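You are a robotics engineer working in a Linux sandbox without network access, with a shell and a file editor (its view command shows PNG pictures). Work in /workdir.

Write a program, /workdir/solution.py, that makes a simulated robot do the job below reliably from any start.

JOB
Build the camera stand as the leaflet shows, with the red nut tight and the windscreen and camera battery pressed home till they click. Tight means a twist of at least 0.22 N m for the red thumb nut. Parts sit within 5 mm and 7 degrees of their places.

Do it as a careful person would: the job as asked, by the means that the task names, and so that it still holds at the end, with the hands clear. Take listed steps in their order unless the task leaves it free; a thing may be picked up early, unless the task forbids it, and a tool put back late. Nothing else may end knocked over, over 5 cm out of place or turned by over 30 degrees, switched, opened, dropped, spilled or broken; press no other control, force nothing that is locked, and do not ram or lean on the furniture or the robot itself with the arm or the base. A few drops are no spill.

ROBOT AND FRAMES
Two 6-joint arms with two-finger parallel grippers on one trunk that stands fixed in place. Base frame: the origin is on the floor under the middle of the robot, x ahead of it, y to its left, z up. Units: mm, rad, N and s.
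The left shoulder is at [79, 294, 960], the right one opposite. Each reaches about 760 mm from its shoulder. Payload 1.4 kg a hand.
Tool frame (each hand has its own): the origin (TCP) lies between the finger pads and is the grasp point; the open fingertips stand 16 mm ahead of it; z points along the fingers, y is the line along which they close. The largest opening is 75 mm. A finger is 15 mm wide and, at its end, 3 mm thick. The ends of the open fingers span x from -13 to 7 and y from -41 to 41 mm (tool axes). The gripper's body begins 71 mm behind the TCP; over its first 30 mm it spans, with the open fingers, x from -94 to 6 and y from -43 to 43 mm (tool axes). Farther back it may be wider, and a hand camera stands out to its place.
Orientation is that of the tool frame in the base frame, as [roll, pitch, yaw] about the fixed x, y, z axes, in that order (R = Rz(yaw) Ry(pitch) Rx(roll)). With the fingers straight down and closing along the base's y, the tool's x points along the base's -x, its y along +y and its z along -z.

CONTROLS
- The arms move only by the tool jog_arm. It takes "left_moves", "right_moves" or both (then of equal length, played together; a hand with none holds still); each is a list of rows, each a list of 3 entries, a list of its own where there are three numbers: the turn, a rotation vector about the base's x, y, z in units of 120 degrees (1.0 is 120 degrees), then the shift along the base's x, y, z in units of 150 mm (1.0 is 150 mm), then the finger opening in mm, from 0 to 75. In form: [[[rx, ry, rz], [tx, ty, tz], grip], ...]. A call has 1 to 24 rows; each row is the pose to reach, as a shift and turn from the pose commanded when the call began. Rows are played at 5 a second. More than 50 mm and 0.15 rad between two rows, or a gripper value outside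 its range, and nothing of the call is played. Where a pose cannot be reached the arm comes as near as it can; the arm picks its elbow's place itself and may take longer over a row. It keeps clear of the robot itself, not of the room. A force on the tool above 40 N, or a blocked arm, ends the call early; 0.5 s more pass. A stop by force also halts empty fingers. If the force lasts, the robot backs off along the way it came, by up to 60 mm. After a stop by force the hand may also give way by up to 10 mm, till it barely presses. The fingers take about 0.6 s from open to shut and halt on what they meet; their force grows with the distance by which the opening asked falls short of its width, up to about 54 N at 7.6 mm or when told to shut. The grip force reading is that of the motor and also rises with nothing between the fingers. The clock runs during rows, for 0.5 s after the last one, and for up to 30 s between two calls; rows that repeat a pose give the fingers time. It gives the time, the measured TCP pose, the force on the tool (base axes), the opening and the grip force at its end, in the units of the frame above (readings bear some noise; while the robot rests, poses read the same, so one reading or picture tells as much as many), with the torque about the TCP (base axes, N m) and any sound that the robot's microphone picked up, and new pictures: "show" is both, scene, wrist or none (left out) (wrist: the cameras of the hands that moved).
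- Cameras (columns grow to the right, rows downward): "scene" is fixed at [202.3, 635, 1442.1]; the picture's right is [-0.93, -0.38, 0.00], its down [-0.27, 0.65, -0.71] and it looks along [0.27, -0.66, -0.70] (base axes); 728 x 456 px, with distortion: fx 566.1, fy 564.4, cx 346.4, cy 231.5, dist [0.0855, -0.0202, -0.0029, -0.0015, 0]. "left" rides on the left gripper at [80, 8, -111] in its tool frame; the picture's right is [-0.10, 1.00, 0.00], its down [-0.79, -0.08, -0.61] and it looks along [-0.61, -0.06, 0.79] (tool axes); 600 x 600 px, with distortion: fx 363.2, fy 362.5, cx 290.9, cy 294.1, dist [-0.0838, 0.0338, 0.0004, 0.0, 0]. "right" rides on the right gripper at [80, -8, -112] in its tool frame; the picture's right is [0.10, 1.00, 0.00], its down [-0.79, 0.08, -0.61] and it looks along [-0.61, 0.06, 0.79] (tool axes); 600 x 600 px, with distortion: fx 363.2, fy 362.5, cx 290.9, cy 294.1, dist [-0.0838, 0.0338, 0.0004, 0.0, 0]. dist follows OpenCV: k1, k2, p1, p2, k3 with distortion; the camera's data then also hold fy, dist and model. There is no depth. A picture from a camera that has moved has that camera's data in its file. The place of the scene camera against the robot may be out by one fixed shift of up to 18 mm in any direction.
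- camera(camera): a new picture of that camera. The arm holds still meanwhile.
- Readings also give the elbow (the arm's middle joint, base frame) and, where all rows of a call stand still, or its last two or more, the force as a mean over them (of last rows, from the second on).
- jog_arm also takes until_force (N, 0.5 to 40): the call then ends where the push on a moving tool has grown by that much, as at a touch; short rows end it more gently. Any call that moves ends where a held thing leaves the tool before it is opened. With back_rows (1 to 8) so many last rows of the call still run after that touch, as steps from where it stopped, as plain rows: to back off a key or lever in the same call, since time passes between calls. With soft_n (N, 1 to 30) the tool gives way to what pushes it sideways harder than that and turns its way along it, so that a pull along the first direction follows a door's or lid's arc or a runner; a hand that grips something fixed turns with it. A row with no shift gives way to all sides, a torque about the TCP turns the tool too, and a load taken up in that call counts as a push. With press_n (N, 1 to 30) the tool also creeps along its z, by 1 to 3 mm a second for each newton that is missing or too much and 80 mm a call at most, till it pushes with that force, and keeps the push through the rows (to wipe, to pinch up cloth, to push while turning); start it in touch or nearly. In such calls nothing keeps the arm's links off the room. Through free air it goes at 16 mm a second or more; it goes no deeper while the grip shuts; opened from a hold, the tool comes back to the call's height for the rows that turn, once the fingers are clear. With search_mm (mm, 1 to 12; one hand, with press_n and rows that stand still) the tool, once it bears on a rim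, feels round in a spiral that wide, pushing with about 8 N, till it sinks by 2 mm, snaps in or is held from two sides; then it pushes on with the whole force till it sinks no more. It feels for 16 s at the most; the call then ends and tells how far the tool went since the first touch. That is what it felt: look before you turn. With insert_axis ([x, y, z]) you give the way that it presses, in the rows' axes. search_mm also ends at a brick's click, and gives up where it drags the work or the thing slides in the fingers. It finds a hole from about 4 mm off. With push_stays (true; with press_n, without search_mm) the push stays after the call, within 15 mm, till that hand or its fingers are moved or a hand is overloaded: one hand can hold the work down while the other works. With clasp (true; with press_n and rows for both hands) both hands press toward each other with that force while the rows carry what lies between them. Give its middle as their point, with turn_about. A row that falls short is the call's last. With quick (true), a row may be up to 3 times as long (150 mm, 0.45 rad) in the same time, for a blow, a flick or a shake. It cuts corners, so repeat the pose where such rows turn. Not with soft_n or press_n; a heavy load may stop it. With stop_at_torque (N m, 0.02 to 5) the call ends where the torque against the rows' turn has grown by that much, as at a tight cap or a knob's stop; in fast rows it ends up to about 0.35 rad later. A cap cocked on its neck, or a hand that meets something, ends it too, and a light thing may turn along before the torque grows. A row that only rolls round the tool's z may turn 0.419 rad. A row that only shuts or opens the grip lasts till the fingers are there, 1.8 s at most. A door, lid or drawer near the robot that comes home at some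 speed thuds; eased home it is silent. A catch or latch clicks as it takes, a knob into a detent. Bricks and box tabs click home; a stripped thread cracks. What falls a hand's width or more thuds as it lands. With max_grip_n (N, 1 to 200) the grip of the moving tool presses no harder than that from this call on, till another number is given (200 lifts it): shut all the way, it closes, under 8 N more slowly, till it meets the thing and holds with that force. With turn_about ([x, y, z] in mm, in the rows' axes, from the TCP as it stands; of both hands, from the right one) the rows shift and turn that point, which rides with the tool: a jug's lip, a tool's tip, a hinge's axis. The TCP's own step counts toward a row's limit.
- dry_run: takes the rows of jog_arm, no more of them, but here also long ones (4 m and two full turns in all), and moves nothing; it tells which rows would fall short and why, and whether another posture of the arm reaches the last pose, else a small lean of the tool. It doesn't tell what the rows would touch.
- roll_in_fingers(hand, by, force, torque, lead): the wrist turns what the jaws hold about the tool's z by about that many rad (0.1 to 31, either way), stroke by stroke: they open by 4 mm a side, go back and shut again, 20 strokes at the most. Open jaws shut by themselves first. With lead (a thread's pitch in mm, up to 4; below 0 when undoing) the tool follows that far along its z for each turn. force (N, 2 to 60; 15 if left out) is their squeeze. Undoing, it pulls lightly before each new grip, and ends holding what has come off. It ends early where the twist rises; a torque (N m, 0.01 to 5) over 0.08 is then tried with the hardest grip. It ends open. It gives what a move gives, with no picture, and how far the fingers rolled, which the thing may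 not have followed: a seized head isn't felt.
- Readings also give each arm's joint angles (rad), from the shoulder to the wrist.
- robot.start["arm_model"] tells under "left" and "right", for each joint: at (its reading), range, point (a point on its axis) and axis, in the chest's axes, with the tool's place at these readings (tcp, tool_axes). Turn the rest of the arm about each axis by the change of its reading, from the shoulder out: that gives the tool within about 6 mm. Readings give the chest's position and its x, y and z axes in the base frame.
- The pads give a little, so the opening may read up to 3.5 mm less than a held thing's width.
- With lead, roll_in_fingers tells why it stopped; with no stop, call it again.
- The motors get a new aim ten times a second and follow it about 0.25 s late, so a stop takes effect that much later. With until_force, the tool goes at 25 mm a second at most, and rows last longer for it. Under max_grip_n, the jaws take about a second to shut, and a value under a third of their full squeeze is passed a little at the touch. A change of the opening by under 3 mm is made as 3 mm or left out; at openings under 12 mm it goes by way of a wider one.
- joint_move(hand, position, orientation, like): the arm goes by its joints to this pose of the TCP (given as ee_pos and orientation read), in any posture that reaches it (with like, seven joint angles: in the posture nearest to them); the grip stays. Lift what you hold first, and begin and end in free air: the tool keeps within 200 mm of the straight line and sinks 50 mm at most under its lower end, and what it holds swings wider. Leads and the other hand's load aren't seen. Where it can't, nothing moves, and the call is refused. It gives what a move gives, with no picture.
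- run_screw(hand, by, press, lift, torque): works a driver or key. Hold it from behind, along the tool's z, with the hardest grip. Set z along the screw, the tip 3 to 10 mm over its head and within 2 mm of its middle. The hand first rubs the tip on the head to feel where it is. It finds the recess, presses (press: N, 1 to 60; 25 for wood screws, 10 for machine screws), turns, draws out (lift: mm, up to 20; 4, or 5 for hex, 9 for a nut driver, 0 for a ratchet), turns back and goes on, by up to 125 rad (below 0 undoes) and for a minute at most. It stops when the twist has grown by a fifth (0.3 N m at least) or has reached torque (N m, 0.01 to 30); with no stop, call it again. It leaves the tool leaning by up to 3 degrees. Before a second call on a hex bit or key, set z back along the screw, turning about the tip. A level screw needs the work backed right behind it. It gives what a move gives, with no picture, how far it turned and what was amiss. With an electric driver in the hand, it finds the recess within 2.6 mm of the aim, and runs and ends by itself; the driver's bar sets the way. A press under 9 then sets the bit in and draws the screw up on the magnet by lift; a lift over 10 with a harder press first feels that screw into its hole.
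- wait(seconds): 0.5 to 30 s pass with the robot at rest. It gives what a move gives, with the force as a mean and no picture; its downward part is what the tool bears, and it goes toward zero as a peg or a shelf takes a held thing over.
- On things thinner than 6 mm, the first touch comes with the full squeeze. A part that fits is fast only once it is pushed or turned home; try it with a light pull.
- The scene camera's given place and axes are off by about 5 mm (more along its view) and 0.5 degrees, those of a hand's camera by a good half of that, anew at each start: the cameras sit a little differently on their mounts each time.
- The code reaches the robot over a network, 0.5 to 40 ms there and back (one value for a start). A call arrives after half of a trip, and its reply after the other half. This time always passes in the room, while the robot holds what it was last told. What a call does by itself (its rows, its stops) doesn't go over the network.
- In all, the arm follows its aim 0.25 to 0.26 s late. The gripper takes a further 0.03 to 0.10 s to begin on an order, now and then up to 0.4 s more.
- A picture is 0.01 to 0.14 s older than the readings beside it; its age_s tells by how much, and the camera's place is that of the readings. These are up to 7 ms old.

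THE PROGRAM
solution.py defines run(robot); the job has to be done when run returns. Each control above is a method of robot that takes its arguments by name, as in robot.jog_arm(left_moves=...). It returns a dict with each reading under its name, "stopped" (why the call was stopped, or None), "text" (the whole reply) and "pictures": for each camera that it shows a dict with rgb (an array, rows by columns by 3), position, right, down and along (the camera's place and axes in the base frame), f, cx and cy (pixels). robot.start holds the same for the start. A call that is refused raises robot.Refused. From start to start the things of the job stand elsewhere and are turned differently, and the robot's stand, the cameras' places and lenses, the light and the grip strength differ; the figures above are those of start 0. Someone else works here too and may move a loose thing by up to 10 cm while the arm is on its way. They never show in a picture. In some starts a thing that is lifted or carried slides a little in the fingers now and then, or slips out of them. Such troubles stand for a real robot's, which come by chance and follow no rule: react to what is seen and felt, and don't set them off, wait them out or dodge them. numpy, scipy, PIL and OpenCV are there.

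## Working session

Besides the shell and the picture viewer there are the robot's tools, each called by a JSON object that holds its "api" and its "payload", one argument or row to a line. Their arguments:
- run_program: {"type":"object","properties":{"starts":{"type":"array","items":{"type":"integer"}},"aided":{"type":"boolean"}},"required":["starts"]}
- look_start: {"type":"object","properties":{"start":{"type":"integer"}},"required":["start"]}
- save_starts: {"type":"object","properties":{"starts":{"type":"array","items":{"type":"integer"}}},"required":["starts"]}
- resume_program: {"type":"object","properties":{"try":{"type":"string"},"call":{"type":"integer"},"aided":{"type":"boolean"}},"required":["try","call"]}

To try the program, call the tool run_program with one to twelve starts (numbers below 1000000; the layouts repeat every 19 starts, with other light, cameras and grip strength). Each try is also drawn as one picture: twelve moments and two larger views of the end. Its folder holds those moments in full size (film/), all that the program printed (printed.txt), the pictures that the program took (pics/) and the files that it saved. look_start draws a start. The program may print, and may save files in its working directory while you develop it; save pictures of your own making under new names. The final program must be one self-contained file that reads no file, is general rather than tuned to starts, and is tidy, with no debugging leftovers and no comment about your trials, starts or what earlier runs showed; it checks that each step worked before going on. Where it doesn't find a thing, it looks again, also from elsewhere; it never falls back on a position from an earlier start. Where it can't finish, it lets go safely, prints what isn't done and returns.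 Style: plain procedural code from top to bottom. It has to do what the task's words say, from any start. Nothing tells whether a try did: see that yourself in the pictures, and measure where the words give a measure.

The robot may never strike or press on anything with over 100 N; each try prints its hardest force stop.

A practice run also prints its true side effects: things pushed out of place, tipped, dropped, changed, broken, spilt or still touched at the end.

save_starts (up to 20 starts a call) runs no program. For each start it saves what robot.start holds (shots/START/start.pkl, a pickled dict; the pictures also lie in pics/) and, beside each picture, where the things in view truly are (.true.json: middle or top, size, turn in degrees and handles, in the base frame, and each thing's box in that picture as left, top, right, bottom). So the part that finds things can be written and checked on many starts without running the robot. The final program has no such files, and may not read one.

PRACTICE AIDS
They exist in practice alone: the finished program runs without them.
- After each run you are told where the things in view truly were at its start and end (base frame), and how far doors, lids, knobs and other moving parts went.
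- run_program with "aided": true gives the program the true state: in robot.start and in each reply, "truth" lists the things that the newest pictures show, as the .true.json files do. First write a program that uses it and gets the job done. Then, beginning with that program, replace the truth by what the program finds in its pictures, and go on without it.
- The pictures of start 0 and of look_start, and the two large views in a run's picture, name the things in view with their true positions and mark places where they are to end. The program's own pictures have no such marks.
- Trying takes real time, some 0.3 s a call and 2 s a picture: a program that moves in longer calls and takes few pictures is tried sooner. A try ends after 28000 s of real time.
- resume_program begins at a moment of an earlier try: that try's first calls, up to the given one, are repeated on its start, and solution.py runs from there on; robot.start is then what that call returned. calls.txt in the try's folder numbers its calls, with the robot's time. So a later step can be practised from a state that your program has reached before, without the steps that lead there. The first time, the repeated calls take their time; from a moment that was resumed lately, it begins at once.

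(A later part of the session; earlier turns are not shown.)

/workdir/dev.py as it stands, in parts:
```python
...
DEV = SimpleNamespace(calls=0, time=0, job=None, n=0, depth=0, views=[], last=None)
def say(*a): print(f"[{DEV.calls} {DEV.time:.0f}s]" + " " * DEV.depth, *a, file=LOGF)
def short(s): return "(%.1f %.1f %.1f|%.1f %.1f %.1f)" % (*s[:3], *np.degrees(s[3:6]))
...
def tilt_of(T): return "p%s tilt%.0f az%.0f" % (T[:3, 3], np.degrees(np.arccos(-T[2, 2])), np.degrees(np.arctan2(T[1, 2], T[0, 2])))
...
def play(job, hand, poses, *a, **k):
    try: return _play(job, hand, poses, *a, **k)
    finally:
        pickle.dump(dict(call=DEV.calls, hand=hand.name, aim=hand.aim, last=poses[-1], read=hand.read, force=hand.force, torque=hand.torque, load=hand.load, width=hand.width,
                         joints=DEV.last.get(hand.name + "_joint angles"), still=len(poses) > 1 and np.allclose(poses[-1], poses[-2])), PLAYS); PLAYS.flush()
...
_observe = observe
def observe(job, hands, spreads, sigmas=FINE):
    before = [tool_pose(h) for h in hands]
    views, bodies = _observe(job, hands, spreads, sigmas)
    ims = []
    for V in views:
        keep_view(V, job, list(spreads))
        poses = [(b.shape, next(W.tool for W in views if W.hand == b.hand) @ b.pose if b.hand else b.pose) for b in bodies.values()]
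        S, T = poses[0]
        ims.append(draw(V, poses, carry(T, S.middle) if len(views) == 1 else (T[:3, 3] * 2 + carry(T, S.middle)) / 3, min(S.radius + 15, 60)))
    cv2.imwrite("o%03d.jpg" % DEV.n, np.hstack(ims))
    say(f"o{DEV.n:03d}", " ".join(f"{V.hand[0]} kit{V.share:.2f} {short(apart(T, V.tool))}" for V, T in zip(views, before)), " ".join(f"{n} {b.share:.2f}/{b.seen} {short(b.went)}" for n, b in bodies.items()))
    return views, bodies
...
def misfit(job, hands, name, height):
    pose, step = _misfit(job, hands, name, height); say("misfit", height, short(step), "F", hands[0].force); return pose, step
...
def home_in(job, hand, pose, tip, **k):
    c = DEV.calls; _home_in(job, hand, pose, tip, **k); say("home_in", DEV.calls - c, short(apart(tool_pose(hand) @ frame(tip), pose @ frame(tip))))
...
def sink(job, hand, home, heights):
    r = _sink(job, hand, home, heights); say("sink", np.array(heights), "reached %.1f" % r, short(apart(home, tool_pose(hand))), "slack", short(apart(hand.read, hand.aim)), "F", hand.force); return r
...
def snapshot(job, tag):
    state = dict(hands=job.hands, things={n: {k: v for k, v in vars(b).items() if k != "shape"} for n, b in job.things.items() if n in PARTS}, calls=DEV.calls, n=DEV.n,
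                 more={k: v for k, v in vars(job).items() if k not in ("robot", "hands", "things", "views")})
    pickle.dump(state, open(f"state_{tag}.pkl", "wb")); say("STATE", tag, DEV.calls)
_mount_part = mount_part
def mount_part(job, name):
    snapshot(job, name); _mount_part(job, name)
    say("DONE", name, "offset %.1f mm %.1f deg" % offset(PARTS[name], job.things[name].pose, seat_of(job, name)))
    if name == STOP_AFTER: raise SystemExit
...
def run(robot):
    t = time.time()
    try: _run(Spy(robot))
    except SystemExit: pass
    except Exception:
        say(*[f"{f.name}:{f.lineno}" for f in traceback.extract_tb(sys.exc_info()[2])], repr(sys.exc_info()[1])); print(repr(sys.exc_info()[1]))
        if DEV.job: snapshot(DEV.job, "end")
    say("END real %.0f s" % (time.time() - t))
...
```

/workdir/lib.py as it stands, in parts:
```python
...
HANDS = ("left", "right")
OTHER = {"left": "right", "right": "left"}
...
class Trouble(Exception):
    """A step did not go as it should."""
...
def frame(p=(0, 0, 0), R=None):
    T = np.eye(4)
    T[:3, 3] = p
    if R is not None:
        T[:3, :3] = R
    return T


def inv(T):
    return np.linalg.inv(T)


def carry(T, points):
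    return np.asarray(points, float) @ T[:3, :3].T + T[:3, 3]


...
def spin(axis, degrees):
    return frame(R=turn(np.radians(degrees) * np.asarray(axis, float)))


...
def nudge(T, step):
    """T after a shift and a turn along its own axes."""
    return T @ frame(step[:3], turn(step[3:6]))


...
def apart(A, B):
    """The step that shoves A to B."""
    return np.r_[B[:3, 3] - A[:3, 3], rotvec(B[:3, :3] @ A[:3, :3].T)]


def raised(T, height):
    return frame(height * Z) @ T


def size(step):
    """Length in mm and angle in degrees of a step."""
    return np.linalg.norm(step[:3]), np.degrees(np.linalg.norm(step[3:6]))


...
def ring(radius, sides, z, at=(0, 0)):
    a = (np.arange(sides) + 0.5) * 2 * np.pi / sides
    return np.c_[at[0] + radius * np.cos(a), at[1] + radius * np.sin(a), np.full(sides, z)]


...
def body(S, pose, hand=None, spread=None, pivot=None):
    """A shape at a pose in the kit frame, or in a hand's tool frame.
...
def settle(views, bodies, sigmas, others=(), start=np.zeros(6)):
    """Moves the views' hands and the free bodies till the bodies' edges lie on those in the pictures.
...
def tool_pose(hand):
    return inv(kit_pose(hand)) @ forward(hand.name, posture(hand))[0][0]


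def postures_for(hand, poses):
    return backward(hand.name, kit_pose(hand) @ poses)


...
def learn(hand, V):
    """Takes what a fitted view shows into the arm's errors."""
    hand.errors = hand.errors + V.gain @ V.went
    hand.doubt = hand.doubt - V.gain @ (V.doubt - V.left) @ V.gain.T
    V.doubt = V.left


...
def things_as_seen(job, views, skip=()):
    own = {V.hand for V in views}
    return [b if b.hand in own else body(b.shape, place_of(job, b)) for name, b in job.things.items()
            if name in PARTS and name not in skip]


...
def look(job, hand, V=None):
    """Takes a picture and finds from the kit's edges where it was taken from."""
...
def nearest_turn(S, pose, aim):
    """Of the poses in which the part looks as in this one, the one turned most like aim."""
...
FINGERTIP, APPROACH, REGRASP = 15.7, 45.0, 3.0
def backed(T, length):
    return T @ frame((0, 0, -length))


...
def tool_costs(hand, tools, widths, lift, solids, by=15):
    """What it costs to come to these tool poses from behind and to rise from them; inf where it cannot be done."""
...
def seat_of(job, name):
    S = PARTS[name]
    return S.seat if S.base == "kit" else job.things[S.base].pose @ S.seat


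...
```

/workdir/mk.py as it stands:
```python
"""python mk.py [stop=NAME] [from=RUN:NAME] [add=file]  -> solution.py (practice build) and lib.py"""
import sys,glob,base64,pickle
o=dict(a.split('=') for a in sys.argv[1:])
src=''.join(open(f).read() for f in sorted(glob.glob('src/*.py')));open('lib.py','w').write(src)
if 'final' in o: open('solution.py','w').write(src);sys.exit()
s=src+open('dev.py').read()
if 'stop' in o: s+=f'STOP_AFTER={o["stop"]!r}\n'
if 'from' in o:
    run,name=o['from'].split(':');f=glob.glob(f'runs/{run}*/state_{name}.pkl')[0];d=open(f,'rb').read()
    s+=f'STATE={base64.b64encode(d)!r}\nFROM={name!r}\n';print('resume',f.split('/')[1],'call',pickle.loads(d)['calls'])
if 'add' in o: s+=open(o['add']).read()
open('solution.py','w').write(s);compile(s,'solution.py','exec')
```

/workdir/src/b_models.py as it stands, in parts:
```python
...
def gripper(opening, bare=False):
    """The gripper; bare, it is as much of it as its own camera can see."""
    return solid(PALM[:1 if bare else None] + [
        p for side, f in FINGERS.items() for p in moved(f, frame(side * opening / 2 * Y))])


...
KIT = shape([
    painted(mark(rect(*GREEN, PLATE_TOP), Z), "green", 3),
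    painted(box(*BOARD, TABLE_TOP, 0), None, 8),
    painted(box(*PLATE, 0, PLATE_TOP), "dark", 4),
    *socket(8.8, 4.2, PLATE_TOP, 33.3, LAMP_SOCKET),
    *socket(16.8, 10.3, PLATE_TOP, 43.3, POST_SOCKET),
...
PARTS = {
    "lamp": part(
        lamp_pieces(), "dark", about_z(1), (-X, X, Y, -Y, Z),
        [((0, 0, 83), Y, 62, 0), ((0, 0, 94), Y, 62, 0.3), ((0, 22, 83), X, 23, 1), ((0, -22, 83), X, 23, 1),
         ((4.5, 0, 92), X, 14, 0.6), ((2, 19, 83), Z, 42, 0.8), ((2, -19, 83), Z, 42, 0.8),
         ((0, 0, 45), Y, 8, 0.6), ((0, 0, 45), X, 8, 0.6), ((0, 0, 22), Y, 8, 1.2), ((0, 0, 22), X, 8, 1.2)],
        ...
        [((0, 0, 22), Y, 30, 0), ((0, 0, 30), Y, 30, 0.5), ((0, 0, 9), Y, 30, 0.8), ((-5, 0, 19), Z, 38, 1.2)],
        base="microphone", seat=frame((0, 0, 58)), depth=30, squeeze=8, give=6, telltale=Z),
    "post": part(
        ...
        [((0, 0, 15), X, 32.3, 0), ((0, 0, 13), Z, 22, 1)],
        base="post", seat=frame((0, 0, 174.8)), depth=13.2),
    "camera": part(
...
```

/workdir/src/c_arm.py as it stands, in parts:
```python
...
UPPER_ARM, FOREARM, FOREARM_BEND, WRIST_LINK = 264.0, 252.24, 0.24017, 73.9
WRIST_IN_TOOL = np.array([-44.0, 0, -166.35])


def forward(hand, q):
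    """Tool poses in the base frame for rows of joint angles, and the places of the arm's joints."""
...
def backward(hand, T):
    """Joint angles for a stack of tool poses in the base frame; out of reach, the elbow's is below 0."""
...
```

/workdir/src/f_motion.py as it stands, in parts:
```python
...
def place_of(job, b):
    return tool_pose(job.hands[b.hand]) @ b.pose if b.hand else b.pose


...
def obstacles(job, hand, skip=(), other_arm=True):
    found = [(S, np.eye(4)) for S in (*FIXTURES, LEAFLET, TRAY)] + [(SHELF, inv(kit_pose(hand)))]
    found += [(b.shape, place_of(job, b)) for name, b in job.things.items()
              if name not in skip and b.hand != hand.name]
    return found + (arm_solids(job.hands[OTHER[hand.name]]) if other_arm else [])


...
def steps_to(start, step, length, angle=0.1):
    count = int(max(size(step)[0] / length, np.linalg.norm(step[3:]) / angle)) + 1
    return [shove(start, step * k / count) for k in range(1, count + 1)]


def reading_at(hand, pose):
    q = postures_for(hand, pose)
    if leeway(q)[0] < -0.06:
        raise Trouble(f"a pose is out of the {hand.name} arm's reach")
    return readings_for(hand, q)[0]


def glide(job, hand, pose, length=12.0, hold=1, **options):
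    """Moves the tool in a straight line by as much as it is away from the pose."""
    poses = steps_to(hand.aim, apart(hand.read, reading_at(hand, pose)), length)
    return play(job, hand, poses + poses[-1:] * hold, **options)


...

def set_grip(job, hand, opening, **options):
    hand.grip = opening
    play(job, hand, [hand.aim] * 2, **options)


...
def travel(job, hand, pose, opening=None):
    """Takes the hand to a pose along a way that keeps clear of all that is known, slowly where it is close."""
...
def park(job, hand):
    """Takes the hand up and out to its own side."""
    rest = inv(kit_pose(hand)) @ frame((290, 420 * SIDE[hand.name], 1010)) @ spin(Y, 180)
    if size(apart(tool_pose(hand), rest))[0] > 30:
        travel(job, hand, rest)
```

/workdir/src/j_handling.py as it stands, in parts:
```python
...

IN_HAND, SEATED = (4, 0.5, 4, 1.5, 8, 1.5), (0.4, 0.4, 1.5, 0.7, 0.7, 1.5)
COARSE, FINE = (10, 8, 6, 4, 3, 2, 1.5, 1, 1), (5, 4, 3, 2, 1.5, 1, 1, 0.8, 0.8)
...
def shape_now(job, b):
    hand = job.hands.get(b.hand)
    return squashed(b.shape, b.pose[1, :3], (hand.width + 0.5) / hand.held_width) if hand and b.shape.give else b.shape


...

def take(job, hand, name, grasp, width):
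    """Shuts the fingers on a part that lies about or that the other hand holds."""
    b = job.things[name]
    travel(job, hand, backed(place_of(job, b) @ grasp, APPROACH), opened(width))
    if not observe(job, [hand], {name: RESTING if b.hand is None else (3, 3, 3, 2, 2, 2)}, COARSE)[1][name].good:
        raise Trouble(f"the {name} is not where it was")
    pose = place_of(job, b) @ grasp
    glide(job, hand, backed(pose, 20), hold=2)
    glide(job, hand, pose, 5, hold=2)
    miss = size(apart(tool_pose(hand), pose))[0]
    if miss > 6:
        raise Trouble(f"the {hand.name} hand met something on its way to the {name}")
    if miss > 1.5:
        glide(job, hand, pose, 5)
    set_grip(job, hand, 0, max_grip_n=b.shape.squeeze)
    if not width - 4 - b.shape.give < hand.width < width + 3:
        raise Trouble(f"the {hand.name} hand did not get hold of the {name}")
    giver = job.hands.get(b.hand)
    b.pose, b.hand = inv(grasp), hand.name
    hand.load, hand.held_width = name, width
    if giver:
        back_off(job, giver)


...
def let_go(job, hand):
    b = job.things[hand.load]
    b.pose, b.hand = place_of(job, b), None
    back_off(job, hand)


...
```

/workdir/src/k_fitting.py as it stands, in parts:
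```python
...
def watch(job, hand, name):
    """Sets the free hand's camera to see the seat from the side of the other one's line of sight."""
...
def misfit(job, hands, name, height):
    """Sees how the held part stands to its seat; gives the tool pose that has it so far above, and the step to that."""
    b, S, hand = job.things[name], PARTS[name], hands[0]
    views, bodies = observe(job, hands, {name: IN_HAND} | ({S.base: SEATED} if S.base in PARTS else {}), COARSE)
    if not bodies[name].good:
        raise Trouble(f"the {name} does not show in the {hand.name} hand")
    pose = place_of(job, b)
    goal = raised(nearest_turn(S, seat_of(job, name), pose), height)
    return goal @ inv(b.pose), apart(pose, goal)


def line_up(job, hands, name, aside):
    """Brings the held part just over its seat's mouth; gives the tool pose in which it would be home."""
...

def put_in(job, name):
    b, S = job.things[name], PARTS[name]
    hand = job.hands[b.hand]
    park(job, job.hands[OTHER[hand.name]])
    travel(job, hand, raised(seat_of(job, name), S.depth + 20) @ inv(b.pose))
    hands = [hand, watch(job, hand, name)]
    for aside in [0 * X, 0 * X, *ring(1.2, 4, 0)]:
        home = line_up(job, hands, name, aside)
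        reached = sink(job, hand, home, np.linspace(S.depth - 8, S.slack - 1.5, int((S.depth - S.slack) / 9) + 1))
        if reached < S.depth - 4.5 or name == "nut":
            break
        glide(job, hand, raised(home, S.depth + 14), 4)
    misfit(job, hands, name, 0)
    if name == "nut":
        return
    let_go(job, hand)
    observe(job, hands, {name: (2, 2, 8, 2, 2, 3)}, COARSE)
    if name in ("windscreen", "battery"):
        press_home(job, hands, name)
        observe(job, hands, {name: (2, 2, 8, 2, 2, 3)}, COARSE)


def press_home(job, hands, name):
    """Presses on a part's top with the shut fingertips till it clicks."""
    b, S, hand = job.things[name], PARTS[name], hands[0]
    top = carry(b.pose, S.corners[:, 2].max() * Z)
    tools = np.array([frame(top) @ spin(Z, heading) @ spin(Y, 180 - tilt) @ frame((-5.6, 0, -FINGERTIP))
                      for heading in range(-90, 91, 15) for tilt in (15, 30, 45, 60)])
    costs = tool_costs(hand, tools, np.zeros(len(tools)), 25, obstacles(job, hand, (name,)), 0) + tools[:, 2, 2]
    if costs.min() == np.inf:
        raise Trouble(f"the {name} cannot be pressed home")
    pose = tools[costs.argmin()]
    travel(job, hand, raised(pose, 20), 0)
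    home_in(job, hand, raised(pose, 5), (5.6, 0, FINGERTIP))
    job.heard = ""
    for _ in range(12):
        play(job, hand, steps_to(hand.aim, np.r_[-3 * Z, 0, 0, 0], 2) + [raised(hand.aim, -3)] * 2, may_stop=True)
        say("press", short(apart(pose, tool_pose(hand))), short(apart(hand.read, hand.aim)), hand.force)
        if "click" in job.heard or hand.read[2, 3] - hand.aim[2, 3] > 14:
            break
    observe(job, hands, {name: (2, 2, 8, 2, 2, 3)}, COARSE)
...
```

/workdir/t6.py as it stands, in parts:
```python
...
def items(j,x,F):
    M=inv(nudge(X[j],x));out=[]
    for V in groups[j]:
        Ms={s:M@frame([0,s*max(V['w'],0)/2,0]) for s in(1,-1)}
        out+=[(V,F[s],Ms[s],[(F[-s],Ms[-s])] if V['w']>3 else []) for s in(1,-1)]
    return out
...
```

```bash
cd /workdir
python - <<'E'
p='src/f_motion.py';s=open(p).read()
s=s.replace('''def set_grip(job''','''def twists(hand, q, tip):
    """For each posture, the joints' torques (N mm) that one newton downward at the tip calls for."""
    q = np.atleast_2d(q)[:, None] + 1e-4 * np.eye(7, 6, -1)
    heights = (forward(hand.name, q.reshape(-1, 6))[0][:, 2] @ np.r_[tip, 1]).reshape(-1, 7)
    return (heights[:, :1] - heights[:, 1:]) / 1e-4


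def leaning(hand, pose, tip, force):
    """The command that makes the soft joints press straight down at the tip while the tool is read at this pose."""
    q = backward(hand.name, pose)
    return forward(hand.name, q + force * twists(hand, q, tip) / STIFFNESS)[0][0]


def set_grip(job''')
open(p,'w').write(s)
p='src/c_arm.py';s=open(p).read()
s=s.replace('''WRIST_IN_TOOL = np.array([-44.0, 0, -166.35])
''','''WRIST_IN_TOOL = np.array([-44.0, 0, -166.35])
STIFFNESS = np.array([400, 400, 400, 12, 12, 12]) * 1000.0
''');open(p,'w').write(s)

p='src/j_handling.py';s=open(p).read()
old=s[s.index('def observe('):s.index('def take(')]
new='''def best_start(views, b, others):
    """Puts a body where its edges fit best, of its own pose and others within about twice its spread."""
    chance, best = np.random.default_rng(0), None
    for k in range(16):
        step = chance.normal(size=6) * np.r_[b.spread[:3], np.radians(b.spread[3:])] * (1.8 if k else 0)
        trial = body(b.shape, nudge(b.pivot, step) @ inv(b.pivot) @ b.pose, b.hand, b.spread, b.pivot)
        settle([copy(V) for V in views], [trial], COARSE, others)
        trial.score = trial.met - 0.5 * trial.seen - 8 * (k > 0)
        best = trial if best is None or trial.score > best.score else best
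        if best.share > 0.72:
            break
    b.pose = best.pose


def observe(job, hands, spreads):
    """Looks with these hands' cameras and fits the named things, each within its spread, and the hands together."""
    views = [look(job, hand) for hand in hands]
    own = [V.hand for V in views]
    bodies = {}
    for name, spread in spreads.items():
        b = job.things[name]
        pose = place_of(job, b)
        bodies[name] = (body(shape_now(job, b), b.pose, b.hand, spread, np.eye(4)) if b.hand in own else
                        body(shape_now(job, b), pose, None, spread, pose if spread in (SEATED, SETTLING) else None))
    others = [body(KIT, np.eye(4)), *things_as_seen(job, views, spreads)]
    for b in bodies.values():
        best_start(views, b, others + [o for o in bodies.values() if o is not b])
    settle(views, list(bodies.values()), FINE, others)
    for name, b in bodies.items():
        b.good = b.share > 0.55 and b.seen > 25
    if all(b.good or b.seen <= 25 for b in bodies.values()):
        for hand, V in zip(hands, views):
            learn(hand, V)
    for name, b in bodies.items():
        old = job.things[name]
        if b.good:
            pose = nearest_turn(b.shape, b.pose, old.pose if b.hand == old.hand else place_of(job, old))
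            old.pose = pose if b.hand == old.hand else inv(tool_pose(job.hands[old.hand])) @ pose
    return views, bodies


'''
s=s.replace(old,new).replace("}, COARSE)[1]","})[1]")
s=s.replace("IN_HAND, SEATED = (4, 0.5, 4, 1.5, 8, 1.5), (0.4, 0.4, 1.5, 0.7, 0.7, 1.5)","IN_HAND, SEATED, SETTLING = (4, 0.5, 4, 1.5, 8, 1.5), (0.4, 0.4, 1.5, 0.7, 0.7, 1.5), (1.5, 1.5, 6, 2.5, 3.5, 2.5)")
open(p,'w').write(s)

p='src/k_fitting.py';s=open(p).read()
s=s.replace("else {}), COARSE)","else {}))").replace("{name: (2, 2, 8, 2, 2, 3)}, COARSE","{name: SETTLING}")
old=s[s.index('def put_in('):s.index('def mount_part(')]
new='''def put_in(job, name):
    b, S = job.things[name], PARTS[name]
    hand = job.hands[b.hand]
    park(job, job.hands[OTHER[hand.name]])
    travel(job, hand, raised(seat_of(job, name), S.depth + 20) @ inv(b.pose))
    hands = [hand, watch(job, hand, name)]
    for aside in [0 * X, 0 * X, *ring(1.2, 4, 0)]:
        home = line_up(job, hands, name, aside)
        reached = sink(job, hand, home, np.linspace(S.depth - 8, S.slack - 1.5, int((S.depth - S.slack) / 9) + 1))
        if reached < S.depth - 4.5:
            break
        glide(job, hand, raised(home, S.depth + 14), 4)
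    misfit(job, hands, name, 0)
    let_go(job, hand)
    observe(job, hands, {name: SETTLING})
    if name in ("windscreen", "battery"):
        press_home(job, name)
    if name == "nut":
        screw_down(job)


def press_home(job, name):
    """Presses on a part's top with the shut fingertips till it clicks."""
    b, S, tip = job.things[name], PARTS[name], np.array([5.6, 0, FINGERTIP])
    top = frame(carry(b.pose, S.corners[:, 2].max() * Z))
    tools = np.array([top @ spin(Z, heading) @ spin(Y, 180 - tilt) @ frame(-tip)
                      for heading in range(-90, 91, 10) for tilt in range(10, 61, 5)])
    costs = {side: tool_costs(hand, tools, np.zeros(len(tools)), 25, obstacles(job, hand, (name,), False), 0)
             + np.linalg.norm(twists(hand, postures_for(hand, tools), tip)[:, 3:], axis=1) / 40
             for side, hand in job.hands.items()}
    hand = job.hands[min(HANDS, key=lambda side: costs[side].min())]
    if costs[hand.name].min() == np.inf:
        raise Trouble(f"the {name} cannot be pressed home")
    pose = tools[costs[hand.name].argmin()]
    say("press_home", hand.name, tilt_of(pose), costs[hand.name].min())
    park(job, job.hands[OTHER[hand.name]])
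    travel(job, hand, raised(pose, 20), 0)
    observe(job, [hand], {name: SETTLING})
    pose = frame(carry(b.pose, S.corners[:, 2].max() * Z)) @ inv(top) @ pose
    home_in(job, hand, raised(pose, 3), tip)
    spot, base, job.heard = carry(reading_at(hand, pose), tip), hand.aim, ""
    for force in range(2, 38, 3):
        miss = spot - carry(hand.read, tip)
        base = frame(miss * [0.5, 0.5, 0]) @ raised(base, carry(hand.read, tip)[2] - 2 - carry(base, tip)[2])
        aim = leaning(hand, base, tip, force)
        stopped = play(job, hand, steps_to(hand.aim, apart(hand.aim, aim), 2, 0.03) + [aim] * 3, may_stop=True)
        say("press", force, carry(hand.read, tip) - spot, short(apart(hand.read, hand.aim)), hand.force)
        if "click" in job.heard or stopped or hand.force[2] > 33:
            break
    play(job, hand, steps_to(hand.aim, apart(hand.aim, hand.read), 3, 0.03))
    glide(job, hand, raised(tool_pose(hand), 25), 6)
    observe(job, [hand], {name: SETTLING})


def screw_down(job):
    b, S = job.things["nut"], PARTS["nut"]
    hand = job.hands["right"]
    centre = frame(carry(b.pose, 17 * Z))
    flat = np.degrees(np.arctan2(b.pose[1, 0], b.pose[0, 0])) + 90
    best = None
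    for tilt in (45, 40, 35, 30):
        headings = flat % 36 + np.arange(-180, 180, 18)
        tools = np.array([centre @ spin(Z, h) @ spin(Y, 180 - tilt) @ frame((0, 0, 6 - FINGERTIP)) for h in headings])
        costs = tool_costs(hand, tools, np.full(len(tools), 33.0), 1, obstacles(job, hand, ("nut",), False), 9)
        say(tilt, headings[costs < np.inf], costs[costs < np.inf])
    tilt = 45
    headings = flat % 36 + np.arange(-180, 180, 36)
    first = headings[np.abs(headings - 60).argmin()]
    tip = np.array([0, 0, FINGERTIP - 6])
    watcher = job.hands["left"]

    def at(h):
        return frame(carry(b.pose, 17 * Z)) @ spin(Z, h) @ spin(Y, 180 - tilt) @ frame(-tip)
    park(job, watcher)
    travel(job, hand, backed(at(first), 30), 44)
    observe(job, [hand], {"nut": SETTLING, "post": SEATED})
    glide(job, hand, at(first), 5)
    for stroke in range(24):
        set_grip(job, hand, 0, max_grip_n=20)
        log = []
        for h in np.arange(first, first - 71, -12):
            poses = [leaning(hand, reading_at(hand, at(a)), tip, 4) for a in np.linspace(h, h - 12, 7)[1:]]
            play(job, hand, poses + poses[-1:], may_stop=True)
            twist = (hand.torque + np.cross(hand.read[:3, :3] @ -tip / 1000, hand.force))[2]
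            log.append("%.2f/%.1f" % (twist, np.degrees(apart(hand.read, hand.aim)[5])))
            if twist > 0.6:
                break
        say("stroke", stroke, "w", hand.width, " ".join(log), hand.force, carry(tool_pose(hand), tip) - carry(b.pose, 17 * Z))
        play(job, hand, [hand.read] * 2)
        set_grip(job, hand, 44, max_grip_n=200)
        if twist > 0.6:
            break
        play(job, hand, [reading_at(hand, at(a)) for a in np.r_[np.arange(first - 72, first, 6), first, first]])
        observe(job, [hand], {"nut": (0.3, 0.3, 2, 1, 1, 8), "arm": SETTLING})
        say("nut", b.pose[:3, 3], np.degrees(np.arctan2(b.pose[1, 0], b.pose[0, 0])), "arm", short(apart(seat_of(job, "arm"), job.things["arm"].pose)))
    glide(job, hand, backed(tool_pose(hand), APPROACH), 8)
    observe(job, [hand], {"nut": (0.3, 0.3, 2, 1, 1, 8), "arm": SETTLING})
    say("nut", b.pose[:3, 3], np.degrees(np.arctan2(b.pose[1, 0], b.pose[0, 0])), "arm", short(apart(seat_of(job, "arm"), job.things["arm"].pose)))


'''
s=s.replace(old,new);open(p,'w').write(s)
p='src/b_models.py';s=open(p).read()
s=s.replace('base="post", seat=frame((0, 0, 174.8)), depth=13.2)','base="post", seat=frame((0, 0, 174.8)), depth=13.2, slack=5)')
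s=s.replace("depth=30, squeeze=8,","depth=30, slack=9, squeeze=8,");open(p,'w').write(s)
s=open('dev.py').read()
s=s.replace("def observe(job, hands, spreads, sigmas=FINE):","def observe(job, hands, spreads):").replace("_observe(job, hands, spreads, sigmas)","_observe(job, hands, spreads)")
open('dev.py','w').write(s)
E
python mk.py from=016:windscreen stop=nut
```

```text
resume 016_start5 call 97
```

{"api": "resume_program", "payload": {
  "try": "016_start5",
  "call": 97
}}

```text
start 5: the program ran to its end; ended at 905 s after 430 calls; force stops 0; side effects: none; picture: runs/021_start5/film.png
truly, at the start (base frame, mm): silver post middle [603.0, 125.0, 839.0], turned -90.0 degrees; blue camera arm middle [553.0, 254.0, 755.0], turned 141.0 degrees; black camera middle [441.0, -211.0, 775.0], turned -26.0 degrees; small lamp middle [603.0, -230.0, 797.0], turned -90.0 degrees; white diffuser middle [528.0, -305.0, 770.0], turned -90.0 degrees; silver microphone middle [618.0, -320.0, 789.0], turned -90.0 degrees; red thumb nut middle [373.0, -107.0, 756.0], turned -105.0 degrees; yellow camera battery middle [464.0, -341.0, 751.0], turned 153.0 degrees; orange windscreen middle [354.0, -227.0, 759.0], turned -57.0 degrees; stand plate middle [498.0, -50.0, 767.0], turned -90.0 degrees; grey kit board middle [508.0, -50.0, 755.0], turned -90.0 degrees
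truly, at the end (base frame, mm): silver post middle [559.0, -50.0, 847.0], turned -91.0 degrees; blue camera arm middle [514.0, -50.0, 921.0], turned -91.0 degrees; black camera middle [442.0, -211.0, 775.0], turned -25.0 degrees; small lamp middle [559.0, 26.0, 805.0], turned -90.0 degrees; white diffuser middle [553.0, 26.0, 845.0], turned -90.0 degrees; silver microphone middle [559.0, -126.0, 797.0], turned -104.0 degrees; red thumb nut middle [559.0, -50.0, 940.0], turned -50.0 degrees; yellow camera battery middle [463.0, -341.0, 751.0], turned 153.0 degrees; orange windscreen middle [559.0, -126.0, 836.0], turned -180.0 degrees; stand plate middle [497.0, -50.0, 767.0], turned -90.0 degrees; grey kit board middle [508.0, -50.0, 755.0], turned -90.0 degrees; stand leaflet middle [799.0, -47.0, 873.0], turned -92.0 degrees
```

```bash
cd /workdir && cut -c1-200 runs/021*/log.txt | grep -v " o... .*kit\|home_in\|let_go\|misfit\|make_sure"
```

```text
[97 0s] STATE windscreen 97
[101 168s] take windscreen right w30.0 p[-150.  -181.    19.3] tilt31 az33 grasp [ 6.7  0.  25.9] [-0.9  0.  -0.5]
[109 182s] put_in windscreen p[ 62.7 -79.8  85.3] tilt56 az90
[128 216s] sink [22.  14.8  7.5] reached 9.6 (0.5 1.1 9.6|0.4 -0.2 0.1) slack (-1.8 -1.6 -2.8|-0.1 -0.0 -0.0) F [-5.2 -0.2  4.1]
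[134 219s] press_home right p[ 62.7 -76.3 127.1] tilt20 az40 1.5875372861105985
[142 240s] press 2 [0.2 0.1 2.4] (-2.6 -1.9 -3.5|-0.2 0.2 -0.1) [-8.8 -2.9 -1. ]
[143 242s] press 5 [-0.9  0.3  1.3] (-5.0 -3.5 -6.1|-0.5 1.2 -0.2) [-1.7 -0.5  4. ]
[144 244s] press 8 [ 0.1 -0.3  0.1] (-9.0 -4.4 -9.0|-0.8 2.1 0.0) [-1.4 -0.5  7.7]
[145 245s] press 11 [-1.   0.5 -0.7] (-11.6 -6.4 -12.4|-1.2 3.0 -0.1) [-6.4 -2.1  9.7]
[146 247s]    > jog_arm right {} F [3.8, 0.7, 15.6] T [-0.06, 0.14, 0.0] w 0.0 39.7 | ['heard: snap']
[146 247s] press 14 [-0.2 -1.3 -2.4] (-15.3 -6.2 -14.3|-1.6 4.0 -0.1) [ 3.2  1.4 16. ]
[147 249s] press 17 [-1.7 -1.  -3.5] (-17.3 -7.3 -17.8|-1.9 4.9 -0.1) [ 0.8  0.3 18.1]
[148 250s] press 20 [-2.1 -0.1 -5. ] (-19.8 -9.1 -20.1|-2.3 5.5 -0.2) [-0.2 -0.1 20.7]
[149 252s] press 23 [-3.1 -1.7 -6.9] (-21.7 -8.9 -22.4|-2.4 5.8 -0.2) [-3.8 -1.1 22.6]
[150 254s] press 26 [-3.1 -1.6 -8.7] (-23.8 -9.6 -25.2|-2.7 6.4 -0.2) [ 0.3  0.2 27. ]
[151 256s] press 29 [ -3.8  -1.7 -13.5] (-25.4 -10.2 -24.9|-2.8 6.9 -0.3) [ 1.1  0.4 28.9]
[152 258s] press 32 [ -3.9  -0.2 -14.8] (-27.5 -12.4 -31.0|-3.1 7.4 -0.3) [-7.1 -2.7 32.9]
[153 259s] press 35 [ -3.1  -1.5 -15.8] (-30.1 -12.3 -33.9|-3.4 8.0 -0.0) [-9.1 -2.8 35.8]
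[156 265s] DONE windscreen offset 6.6 mm 1.3 deg
[156 265s] STATE post 156
[157 269s] take post left w20.0 p[102.3 175.2  96.4] tilt75 az0 grasp [ 2.6  0.  95.7] [-1.   0.  -0.3]
[164 282s] put_in post p[ 59.8  -0.2 102.7] tilt71 az0
[174 302s] shake 2 slack (1.1 -2.6 -2.1|-1.0 0.0 -0.3) F [-3.8  1.5  5.1]
[177 310s] shake 2 slack (-0.5 -1.4 -2.0|-0.3 -0.1 -0.4) F [-3.9  3.2  2.2]
[180 318s] shake 2 slack (0.1 -2.3 -3.1|-1.0 0.1 -0.4) F [-1.   1.2  3.2]
[181 324s] sink [28.3 20.8 13.4  5.9 -1.5] reached 1.0 (2.1 1.6 1.0|0.0 -0.8 0.9) slack (-0.1 -3.2 0.4|-0.6 0.6 -0.7) F [ 2.9 -3.8 -0.9]
[187 327s] DONE post offset 0.2 mm 0.3 deg
[187 327s] STATE arm 187
[188 333s] take arm left w32.0 p[ 33.9 279.6  20.5] tilt15 az48 grasp [-11.7   0.   21.3] [-0.3  0.  -1. ]
[196 346s] set_down [-80. 225.   0.]
[204 363s] take arm right w32.0 p[-80. 201.  18.] tilt45 az90 grasp [-24.   0.  18.] [ 0.7  0.  -0.7]
[212 376s] put_in arm p[ 36.8  -0.4 185.4] tilt45 az1
[224 396s] shake 2 slack (1.2 0.4 -1.3|-0.0 -0.3 -0.1) F [ 0.5 -0.4  1.5]
[225 402s] sink [20.  12.8  5.7 -1.5] reached 0.4 (0.4 -0.7 0.4|0.4 -0.6 0.3) slack (1.5 -0.0 0.4|-0.0 -0.1 -0.3) F [-2.3 -2.9 -1.2]
[231 405s] DONE arm offset 4.5 mm 4.7 deg
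[231 405s] STATE nut 231
[233 412s] take nut right w32.3 p[-127.9  -62.    18.7] tilt47 az61 grasp [ 0.   5.4 20.4] [ 0.  -0.7 -0.7]
[241 423s] put_in nut p[ 63.8   0.1 201.8] tilt48 az17
[251 443s] sink [5.2] reached 6.9 (0.2 -0.4 6.9|0.3 -0.3 -0.0) slack (1.2 0.3 -1.7|-0.3 -0.0 -0.0) F [ 0.7 -0.5  1.4]
[257 446s] 45 [-18.5  -0.5  17.5  35.5  53.5  71.5] [0.7 0.3 0.  0.  0.1 0.4]
[257 446s] 40 [-18.5  -0.5  17.5  35.5  53.5  71.5] [0.9 0.5 0.2 0.2 0.3 0.6]
[257 446s] 35 [-0.5 17.5 35.5 53.5] [0.7 0.4 0.4 0.5]
[257 446s] 30 [] []
[268 470s] stroke 0 w 33.3 0.12/-0.9 0.10/-0.6 0.10/-0.4 0.09/-0.2 0.11/0.3 0.13/0.3 [-5.4 -4.9  1.6] [0.7 0.1 1.4]
[272 475s] nut [ 60.2   0.8 188.2] -0.48850236325385904 arm (1.6 1.6 0.2|-0.4 -3.2 -0.2)
[279 488s] stroke 1 w 33.3 0.10/-0.9 0.11/-0.6 0.12/-0.0 0.14/-0.2 0.14/0.1 0.09/0.3 [ 1.1 -0.8  3.4] [-0.1  1.3  0.2]
[283 494s] nut [ 59.9   0.8 187.9] -0.4856826929265838 arm (1.2 1.4 0.2|-0.5 -3.4 0.2)
[290 507s] stroke 2 w 33.3 0.12/-0.9 0.06/-0.5 0.10/-0.3 0.11/-0.1 0.14/0.1 0.12/0.2 [-5.1 -6.   0.6] [-0.7  1.   0. ]
[294 513s] nut [ 59.8   0.7 187.8] -0.4853207596303089 arm (1.1 1.4 0.3|-0.4 -3.4 0.2)
[301 526s] stroke 3 w 33.2 0.11/-0.7 0.11/-0.6 0.09/-0.1 0.09/-0.0 0.12/0.2 0.09/0.2 [-5.4 -4.3  0.4] [ 0.1  0.9 -0.5]
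[305 532s] nut [ 59.8   0.6 187.6] -0.48636977818447136 arm (1.2 1.5 0.3|-0.2 -3.5 0.2)
[312 545s] stroke 4 w 33.2 0.12/-0.9 0.10/-0.3 0.08/-0.5 0.08/-0.2 0.11/0.1 0.13/0.3 [-4.8 -5.3  1.3] [-0.6  1.8 -1.8]
[316 550s] nut [ 59.7   0.5 187.4] -0.48621373643220933 arm (1.1 1.5 0.2|-0.2 -3.5 0.1)
[323 563s] stroke 5 w 33.2 0.09/-0.3 0.10/-0.4 0.13/-0.2 0.06/0.1 0.12/-0.2 0.10/0.4 [-4.3 -6.   0.4] [-1.3  1.6 -2.1]
[327 569s] nut [ 59.6   0.5 187.2] -0.4865909055592685 arm (0.9 1.1 0.3|-0.5 -3.5 0.2)
[334 582s] stroke 6 w 33.2 0.10/-0.8 0.09/-0.7 0.12/-0.5 0.11/-0.1 0.10/0.2 0.15/0.1 [-5.2 -5.4  0.5] [-0.8  1.1  0.5]
[338 587s] nut [ 59.6   0.5 186.8] -0.4863801197472949 arm (1.0 1.2 0.1|-0.4 -3.5 0.2)
[345 600s] stroke 7 w 33.2 0.12/-0.7 0.14/-0.6 0.10/-0.4 0.01/-0.0 0.12/-0.3 0.17/-0.2 [-4.7 -5.3 -1. ] [-2.3  1.5 -1.3]
[349 606s] nut [ 59.5   0.4 186.7] -0.4861538268416768 arm (1.0 1.7 0.1|-0.1 -3.6 0.2)
[356 619s] stroke 8 w 33.0 0.11/-0.8 0.15/-0.5 0.09/-0.2 0.11/-0.1 0.13/-0.1 0.12/0.0 [-5.4 -5.4  0.6] [-1.5  1.7 -2.1]
[360 624s] nut [ 59.4   0.4 186.4] -0.4868222097731763 arm (1.0 1.3 0.0|-0.7 -3.4 0.3)
[367 637s] stroke 9 w 33.0 0.10/-1.1 0.07/-0.7 0.11/-0.2 0.10/-0.1 0.14/-0.2 0.13/0.0 [-5.  -5.7 -0.3] [-1.1  0.8 -0.1]
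[371 642s] nut [ 59.4   0.4 186.3] -0.4871907389030551 arm (1.1 1.5 0.0|-0.4 -3.5 0.1)
[378 656s] stroke 10 w 32.8 0.09/-0.9 0.12/-0.5 0.12/-0.3 0.10/-0.3 0.10/-0.3 0.04/0.2 [5.7 4.  6.3] [-0.7  1.3  0.2]
[382 661s] nut [ 59.3   0.4 186.3] -0.48661995640778527 arm (0.9 1.4 0.3|-0.5 -3.5 0.2)
[389 675s] stroke 11 w 32.6 0.12/-1.0 0.11/-0.9 0.12/-0.1 0.11/0.0 0.06/0.1 0.09/0.0 [-4.9 -6.3  1.5] [-0.8  0.5 -0.9]
[393 680s] nut [ 59.3   0.3 185.8] -0.4859895418225728 arm (1.0 1.3 -0.0|-0.6 -3.5 0.2)
[400 693s] stroke 12 w 32.1 0.14/-1.0 0.13/-0.4 0.12/-0.2 0.08/0.1 0.13/0.2 0.10/0.3 [ 1.7 -0.1  4.2] [-0.9  1.   0.4]
[404 698s] nut [ 59.3   0.4 185.7] -0.48604962814031516 arm (0.9 1.5 0.1|-0.3 -3.6 0.1)
[411 712s] stroke 13 w 32.0 0.13/-0.9 0.12/-0.7 0.09/-0.4 0.13/-0.2 0.14/-0.1 0.09/0.2 [-5.4 -5.3  2.5] [ 0.3 -0.   2.7]
[415 717s] nut [ 59.3   0.4 185.8] -0.4854893128941964 arm (0.8 1.4 0.4|-0.5 -3.5 0.0)
[422 730s] stroke 14 w 32.0 0.12/-1.0 0.11/-0.5 0.12/-0.6 0.10/-0.4 0.15/-0.2 0.12/-0.1 [-5.5 -6.1 -0.5] [-1.8  0.8 -1.5]
[426 736s] nut [ 59.5   0.3 185.5] -0.4874419994013946 arm (1.2 1.5 0.2|-0.4 -3.4 0.1)
[433 749s] stroke 15 w 31.8 0.05/-0.9 0.09/-0.6 0.07/-0.3 0.15/0.1 0.15/0.1 0.15/0.0 [-5.  -5.   1.6] [0.1 0.3 1.5]
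[437 754s] nut [ 60.   -0.  185.4] -0.49257998362454103 arm (2.2 1.3 0.2|-0.8 -2.8 -0.7)
[444 768s] stroke 16 w 32.0 0.13/-0.9 0.08/-0.5 0.11/-0.6 0.13/-0.3 0.14/-0.2 0.06/0.0 [-5.1 -5.5  0.6] [ 0.5 -0.2  1.8]
[448 773s] nut [ 60.4  -0.3 185.2] -0.49570776923993687 arm (2.7 1.4 0.1|-0.8 -2.6 -1.1)
[455 786s] stroke 17 w 32.0 0.09/-1.0 0.12/-0.6 0.10/-0.6 0.16/-0.2 0.17/-0.3 0.14/-0.1 [-5.6 -4.8  1.6] [0.1 0.3 1.5]
[459 791s] nut [ 60.7  -0.4 185. ] -0.49557242708835675 arm (2.7 1.2 0.2|-0.8 -2.6 -1.0)
[466 805s] stroke 18 w 32.1 0.12/-0.9 0.12/-0.7 0.09/-0.7 0.07/-0.0 0.12/-0.2 0.10/0.1 [3.8 3.1 6.3] [-0.7 -0.   1.4]
[470 810s] nut [ 60.9  -0.4 184.9] -0.49836885388189406 arm (2.9 1.5 0.2|-0.3 -2.7 -1.2)
[477 824s] stroke 19 w 32.1 0.10/-0.7 0.09/-0.8 0.13/-0.8 0.09/-0.4 0.12/-0.2 0.10/-0.0 [-5.1 -5.6 -0.4] [-2.5  0.9 -0.5]
[481 829s] nut [ 60.7  -0.2 184.4] -0.49748494330290416 arm (2.5 1.4 0.0|-0.4 -2.8 -1.0)
[488 842s] stroke 20 w 32.1 0.08/-0.9 0.08/-0.4 0.11/-0.2 0.13/-0.3 0.12/-0.0 0.12/0.0 [-5.3 -5.9 -0.2] [-1.6  0.7  0.8]
[492 847s] nut [ 60.6  -0.1 184.3] -0.49640690546130906 arm (2.3 1.6 0.1|-0.4 -2.9 -0.8)
[499 861s] stroke 21 w 32.3 0.09/-1.0 0.12/-0.9 0.12/-0.7 0.09/-0.2 0.16/-0.2 0.12/-0.2 [-5.6 -5.9  0. ] [-2.   0.6 -0.3]
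[503 866s] nut [ 60.6  -0.2 184.3] -0.494304118919451 arm (2.1 1.3 0.4|-0.4 -3.0 -0.7)
[510 879s] stroke 22 w 32.1 0.09/-0.8 0.17/-0.8 0.09/-0.5 0.13/-0.3 0.10/-0.1 0.16/-0.2 [-6.2 -5.3  1.7] [-0.1  0.5  2.8]
[514 884s] nut [ 60.8  -0.2 184.1] -0.4973190982074825 arm (2.7 1.4 0.3|-0.5 -2.7 -1.2)
[521 898s] stroke 23 w 32.3 0.10/-1.0 0.10/-0.5 0.09/-0.8 0.07/-0.5 0.17/-0.4 0.11/-0.2 [-5.  -3.8  1.1] [-1.8  0.5 -0.4]
[525 903s] nut [ 60.9  -0.2 183.9] -0.4987824036018023 arm (2.7 1.3 0.3|-0.6 -2.7 -1.1)
[527 905s] nut [ 61.1  -0.1 183.7] -0.49973772802595534 arm (2.4 1.0 0.5|-0.3 -2.8 -1.1)
[527 905s] DONE nut offset 3.3 mm 2.2 deg
[527 905s] END real 497 s
```

```bash
cd /workdir
python - <<'E'
p='src/k_fitting.py';s=open(p).read()
old=s[s.index('def screw_down('):s.index('def mount_part(')]
new='''NUT_GRIP, NUT_TIP, NUT_OPENING = 16.0, np.array([0, 0, FINGERTIP - 6]), 43.0


def round_nut(centre, tilt, headings):
    return np.array([frame(centre) @ spin(Z, heading) @ spin(Y, 180 - tilt) @ frame(-NUT_TIP) for heading in headings])


def widest_stroke(job):
    """The hand, its tilt and the headings, clockwise, that let it turn the nut farthest in one stroke."""
    centre, headings, best = carry(seat_of(job, "nut"), NUT_GRIP * Z), np.arange(120, -121, -6), (0,)
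    for hand, tilt in product(job.hands.values(), (35, 40, 45, 50, 55)):
        tools = round_nut(centre, tilt, headings)
        free = tool_costs(hand, tools, np.full(len(tools), 33.0), 7, obstacles(job, hand, ("nut",), False), 10) < np.inf
        for stretch in np.split(np.arange(len(free)), np.flatnonzero(~free)):
            stretch = stretch[free[stretch]]
            stretch = stretch[max(0, len(stretch) - 19) // 2:][:19]
            if len(stretch) - abs(tilt - 44) / 10 > best[0]:
                best = len(stretch) - abs(tilt - 44) / 10, hand, tilt, headings[stretch]
    if best[0] < 5:
        raise Trouble("no hand has room to turn the nut")
    return best[1:]


def twist_on(hand):
    return (hand.torque - np.cross(hand.read[:3, :3] @ NUT_TIP / 1000, hand.force))[2]


def screw_down(job):
    b = job.things["nut"]
    hand, tilt, headings = widest_stroke(job)
    say("stroke", hand.name, tilt, headings)
    park(job, job.hands[OTHER[hand.name]])
    travel(job, hand, backed(round_nut(carry(b.pose, NUT_GRIP * Z), tilt, headings)[0], 30), NUT_OPENING)
    observe(job, [hand], {"nut": SETTLING, "post": SEATED})
    glide(job, hand, round_nut(carry(b.pose, NUT_GRIP * Z), tilt, headings)[0], 5)
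    for stroke in range(60):
        centre = carry(b.pose, NUT_GRIP * Z)
        poses = [reading_at(hand, T) for T in round_nut(centre, tilt, headings)]
        set_grip(job, hand, 0, max_grip_n=20)
        log = []
        if b.pose[2, 3] > 183.0:
            stopped = play(job, hand, poses[1:] + poses[-1:], may_stop=True, stop_at_torque=0.2)
            log.append("%.2f/%.1f" % (twist_on(hand), np.degrees(apart(hand.read, hand.aim)[5])))
        else:
            set_grip(job, hand, 0, max_grip_n=200)
            for T in poses[1:]:
                stopped = play(job, hand, [T] * 3, may_stop=True)
                log.append("%.2f/%.1f" % (twist_on(hand), np.degrees(apart(hand.read, hand.aim)[5])))
                if twist_on(hand) > 2.5 or "crack" in job.heard:
                    break
        say("stroke", stroke, "w", hand.width, " ".join(log), hand.force, carry(tool_pose(hand), NUT_TIP) - centre)
        end = twist_on(hand) > 2.5 or "crack" in job.heard
        play(job, hand, [hand.read])
        set_grip(job, hand, NUT_OPENING, max_grip_n=200)
        if end:
            break
        k = np.argmin([size(apart(hand.aim, T))[1] for T in poses])
        play(job, hand, poses[k::-1] + poses[:1])
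        b.pose = raised(b.pose, (headings[k] - headings[0]) / 360)
        if stroke % 4 == 3:
            observe(job, [hand], {"nut": (0.3, 0.3, 2, 1, 1, 8), "arm": SETTLING})
            say("nut", b.pose[:3, 3], "arm", short(apart(seat_of(job, "arm"), job.things["arm"].pose)))
    glide(job, hand, backed(tool_pose(hand), APPROACH), 8)
    observe(job, [hand], {"nut": (0.3, 0.3, 2, 1, 1, 8), "arm": SETTLING})
    say("nut", b.pose[:3, 3], "arm", short(apart(seat_of(job, "arm"), job.things["arm"].pose)))


'''
s=s.replace(old,new).replace('"click" in job.heard','"snap" in job.heard');open(p,'w').write(s)
s=open('dev.py').read()
s=s.replace("    except SystemExit: pass\n","    except SystemExit: snapshot(DEV.job, 'end')\n")
open('dev.py','w').write(s)
E
python mk.py from=021:nut stop=nut
```

```text
resume 021_start5 call 231
```

{"api": "resume_program", "payload": {
  "try": "021_start5",
  "call": 231
}}

```text
start 5: the program ran to its end; ended at 1250 s after 555 calls; force stops 0; side effects: rig knob is still touched; picture: runs/022_start5/film.png
truly, at the start (base frame, mm): silver post middle [603.0, 125.0, 839.0], turned -90.0 degrees; blue camera arm middle [553.0, 254.0, 755.0], turned 141.0 degrees; black camera middle [441.0, -211.0, 775.0], turned -26.0 degrees; small lamp middle [603.0, -230.0, 797.0], turned -90.0 degrees; white diffuser middle [528.0, -305.0, 770.0], turned -90.0 degrees; silver microphone middle [618.0, -320.0, 789.0], turned -90.0 degrees; red thumb nut middle [373.0, -107.0, 756.0], turned -105.0 degrees; yellow camera battery middle [464.0, -341.0, 751.0], turned 153.0 degrees; orange windscreen middle [354.0, -227.0, 759.0], turned -57.0 degrees; stand plate middle [498.0, -50.0, 767.0], turned -90.0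 degrees; grey kit board middle [508.0, -50.0, 755.0], turned -90.0 degrees
truly, at the end (base frame, mm): silver post middle [545.0, -70.0, 847.0], turned -99.0 degrees; blue camera arm middle [501.0, -63.0, 924.0], turned -100.0 degrees; black camera middle [441.0, -211.0, 775.0], turned -25.0 degrees; small lamp middle [556.0, 5.0, 805.0], turned -99.0 degrees; white diffuser middle [549.0, 6.0, 845.0], turned -99.0 degrees; silver microphone middle [532.0, -145.0, 797.0], turned -114.0 degrees; red thumb nut middle [545.0, -70.0, 939.0], turned 111.0 degrees; yellow camera battery middle [461.0, -342.0, 751.0], turned 153.0 degrees; orange windscreen middle [532.0, -145.0, 836.0], turned 170.0 degrees; stand plate middle [483.0, -60.0, 767.0], turned -99.0 degrees; grey kit board middle [506.0, -51.0, 755.0], turned -90.0 degrees; stand leaflet middle [799.0, -47.0, 873.0], turned -92.0 degrees
Refused('row 1 steps farther than a row can; nothing moved')
```

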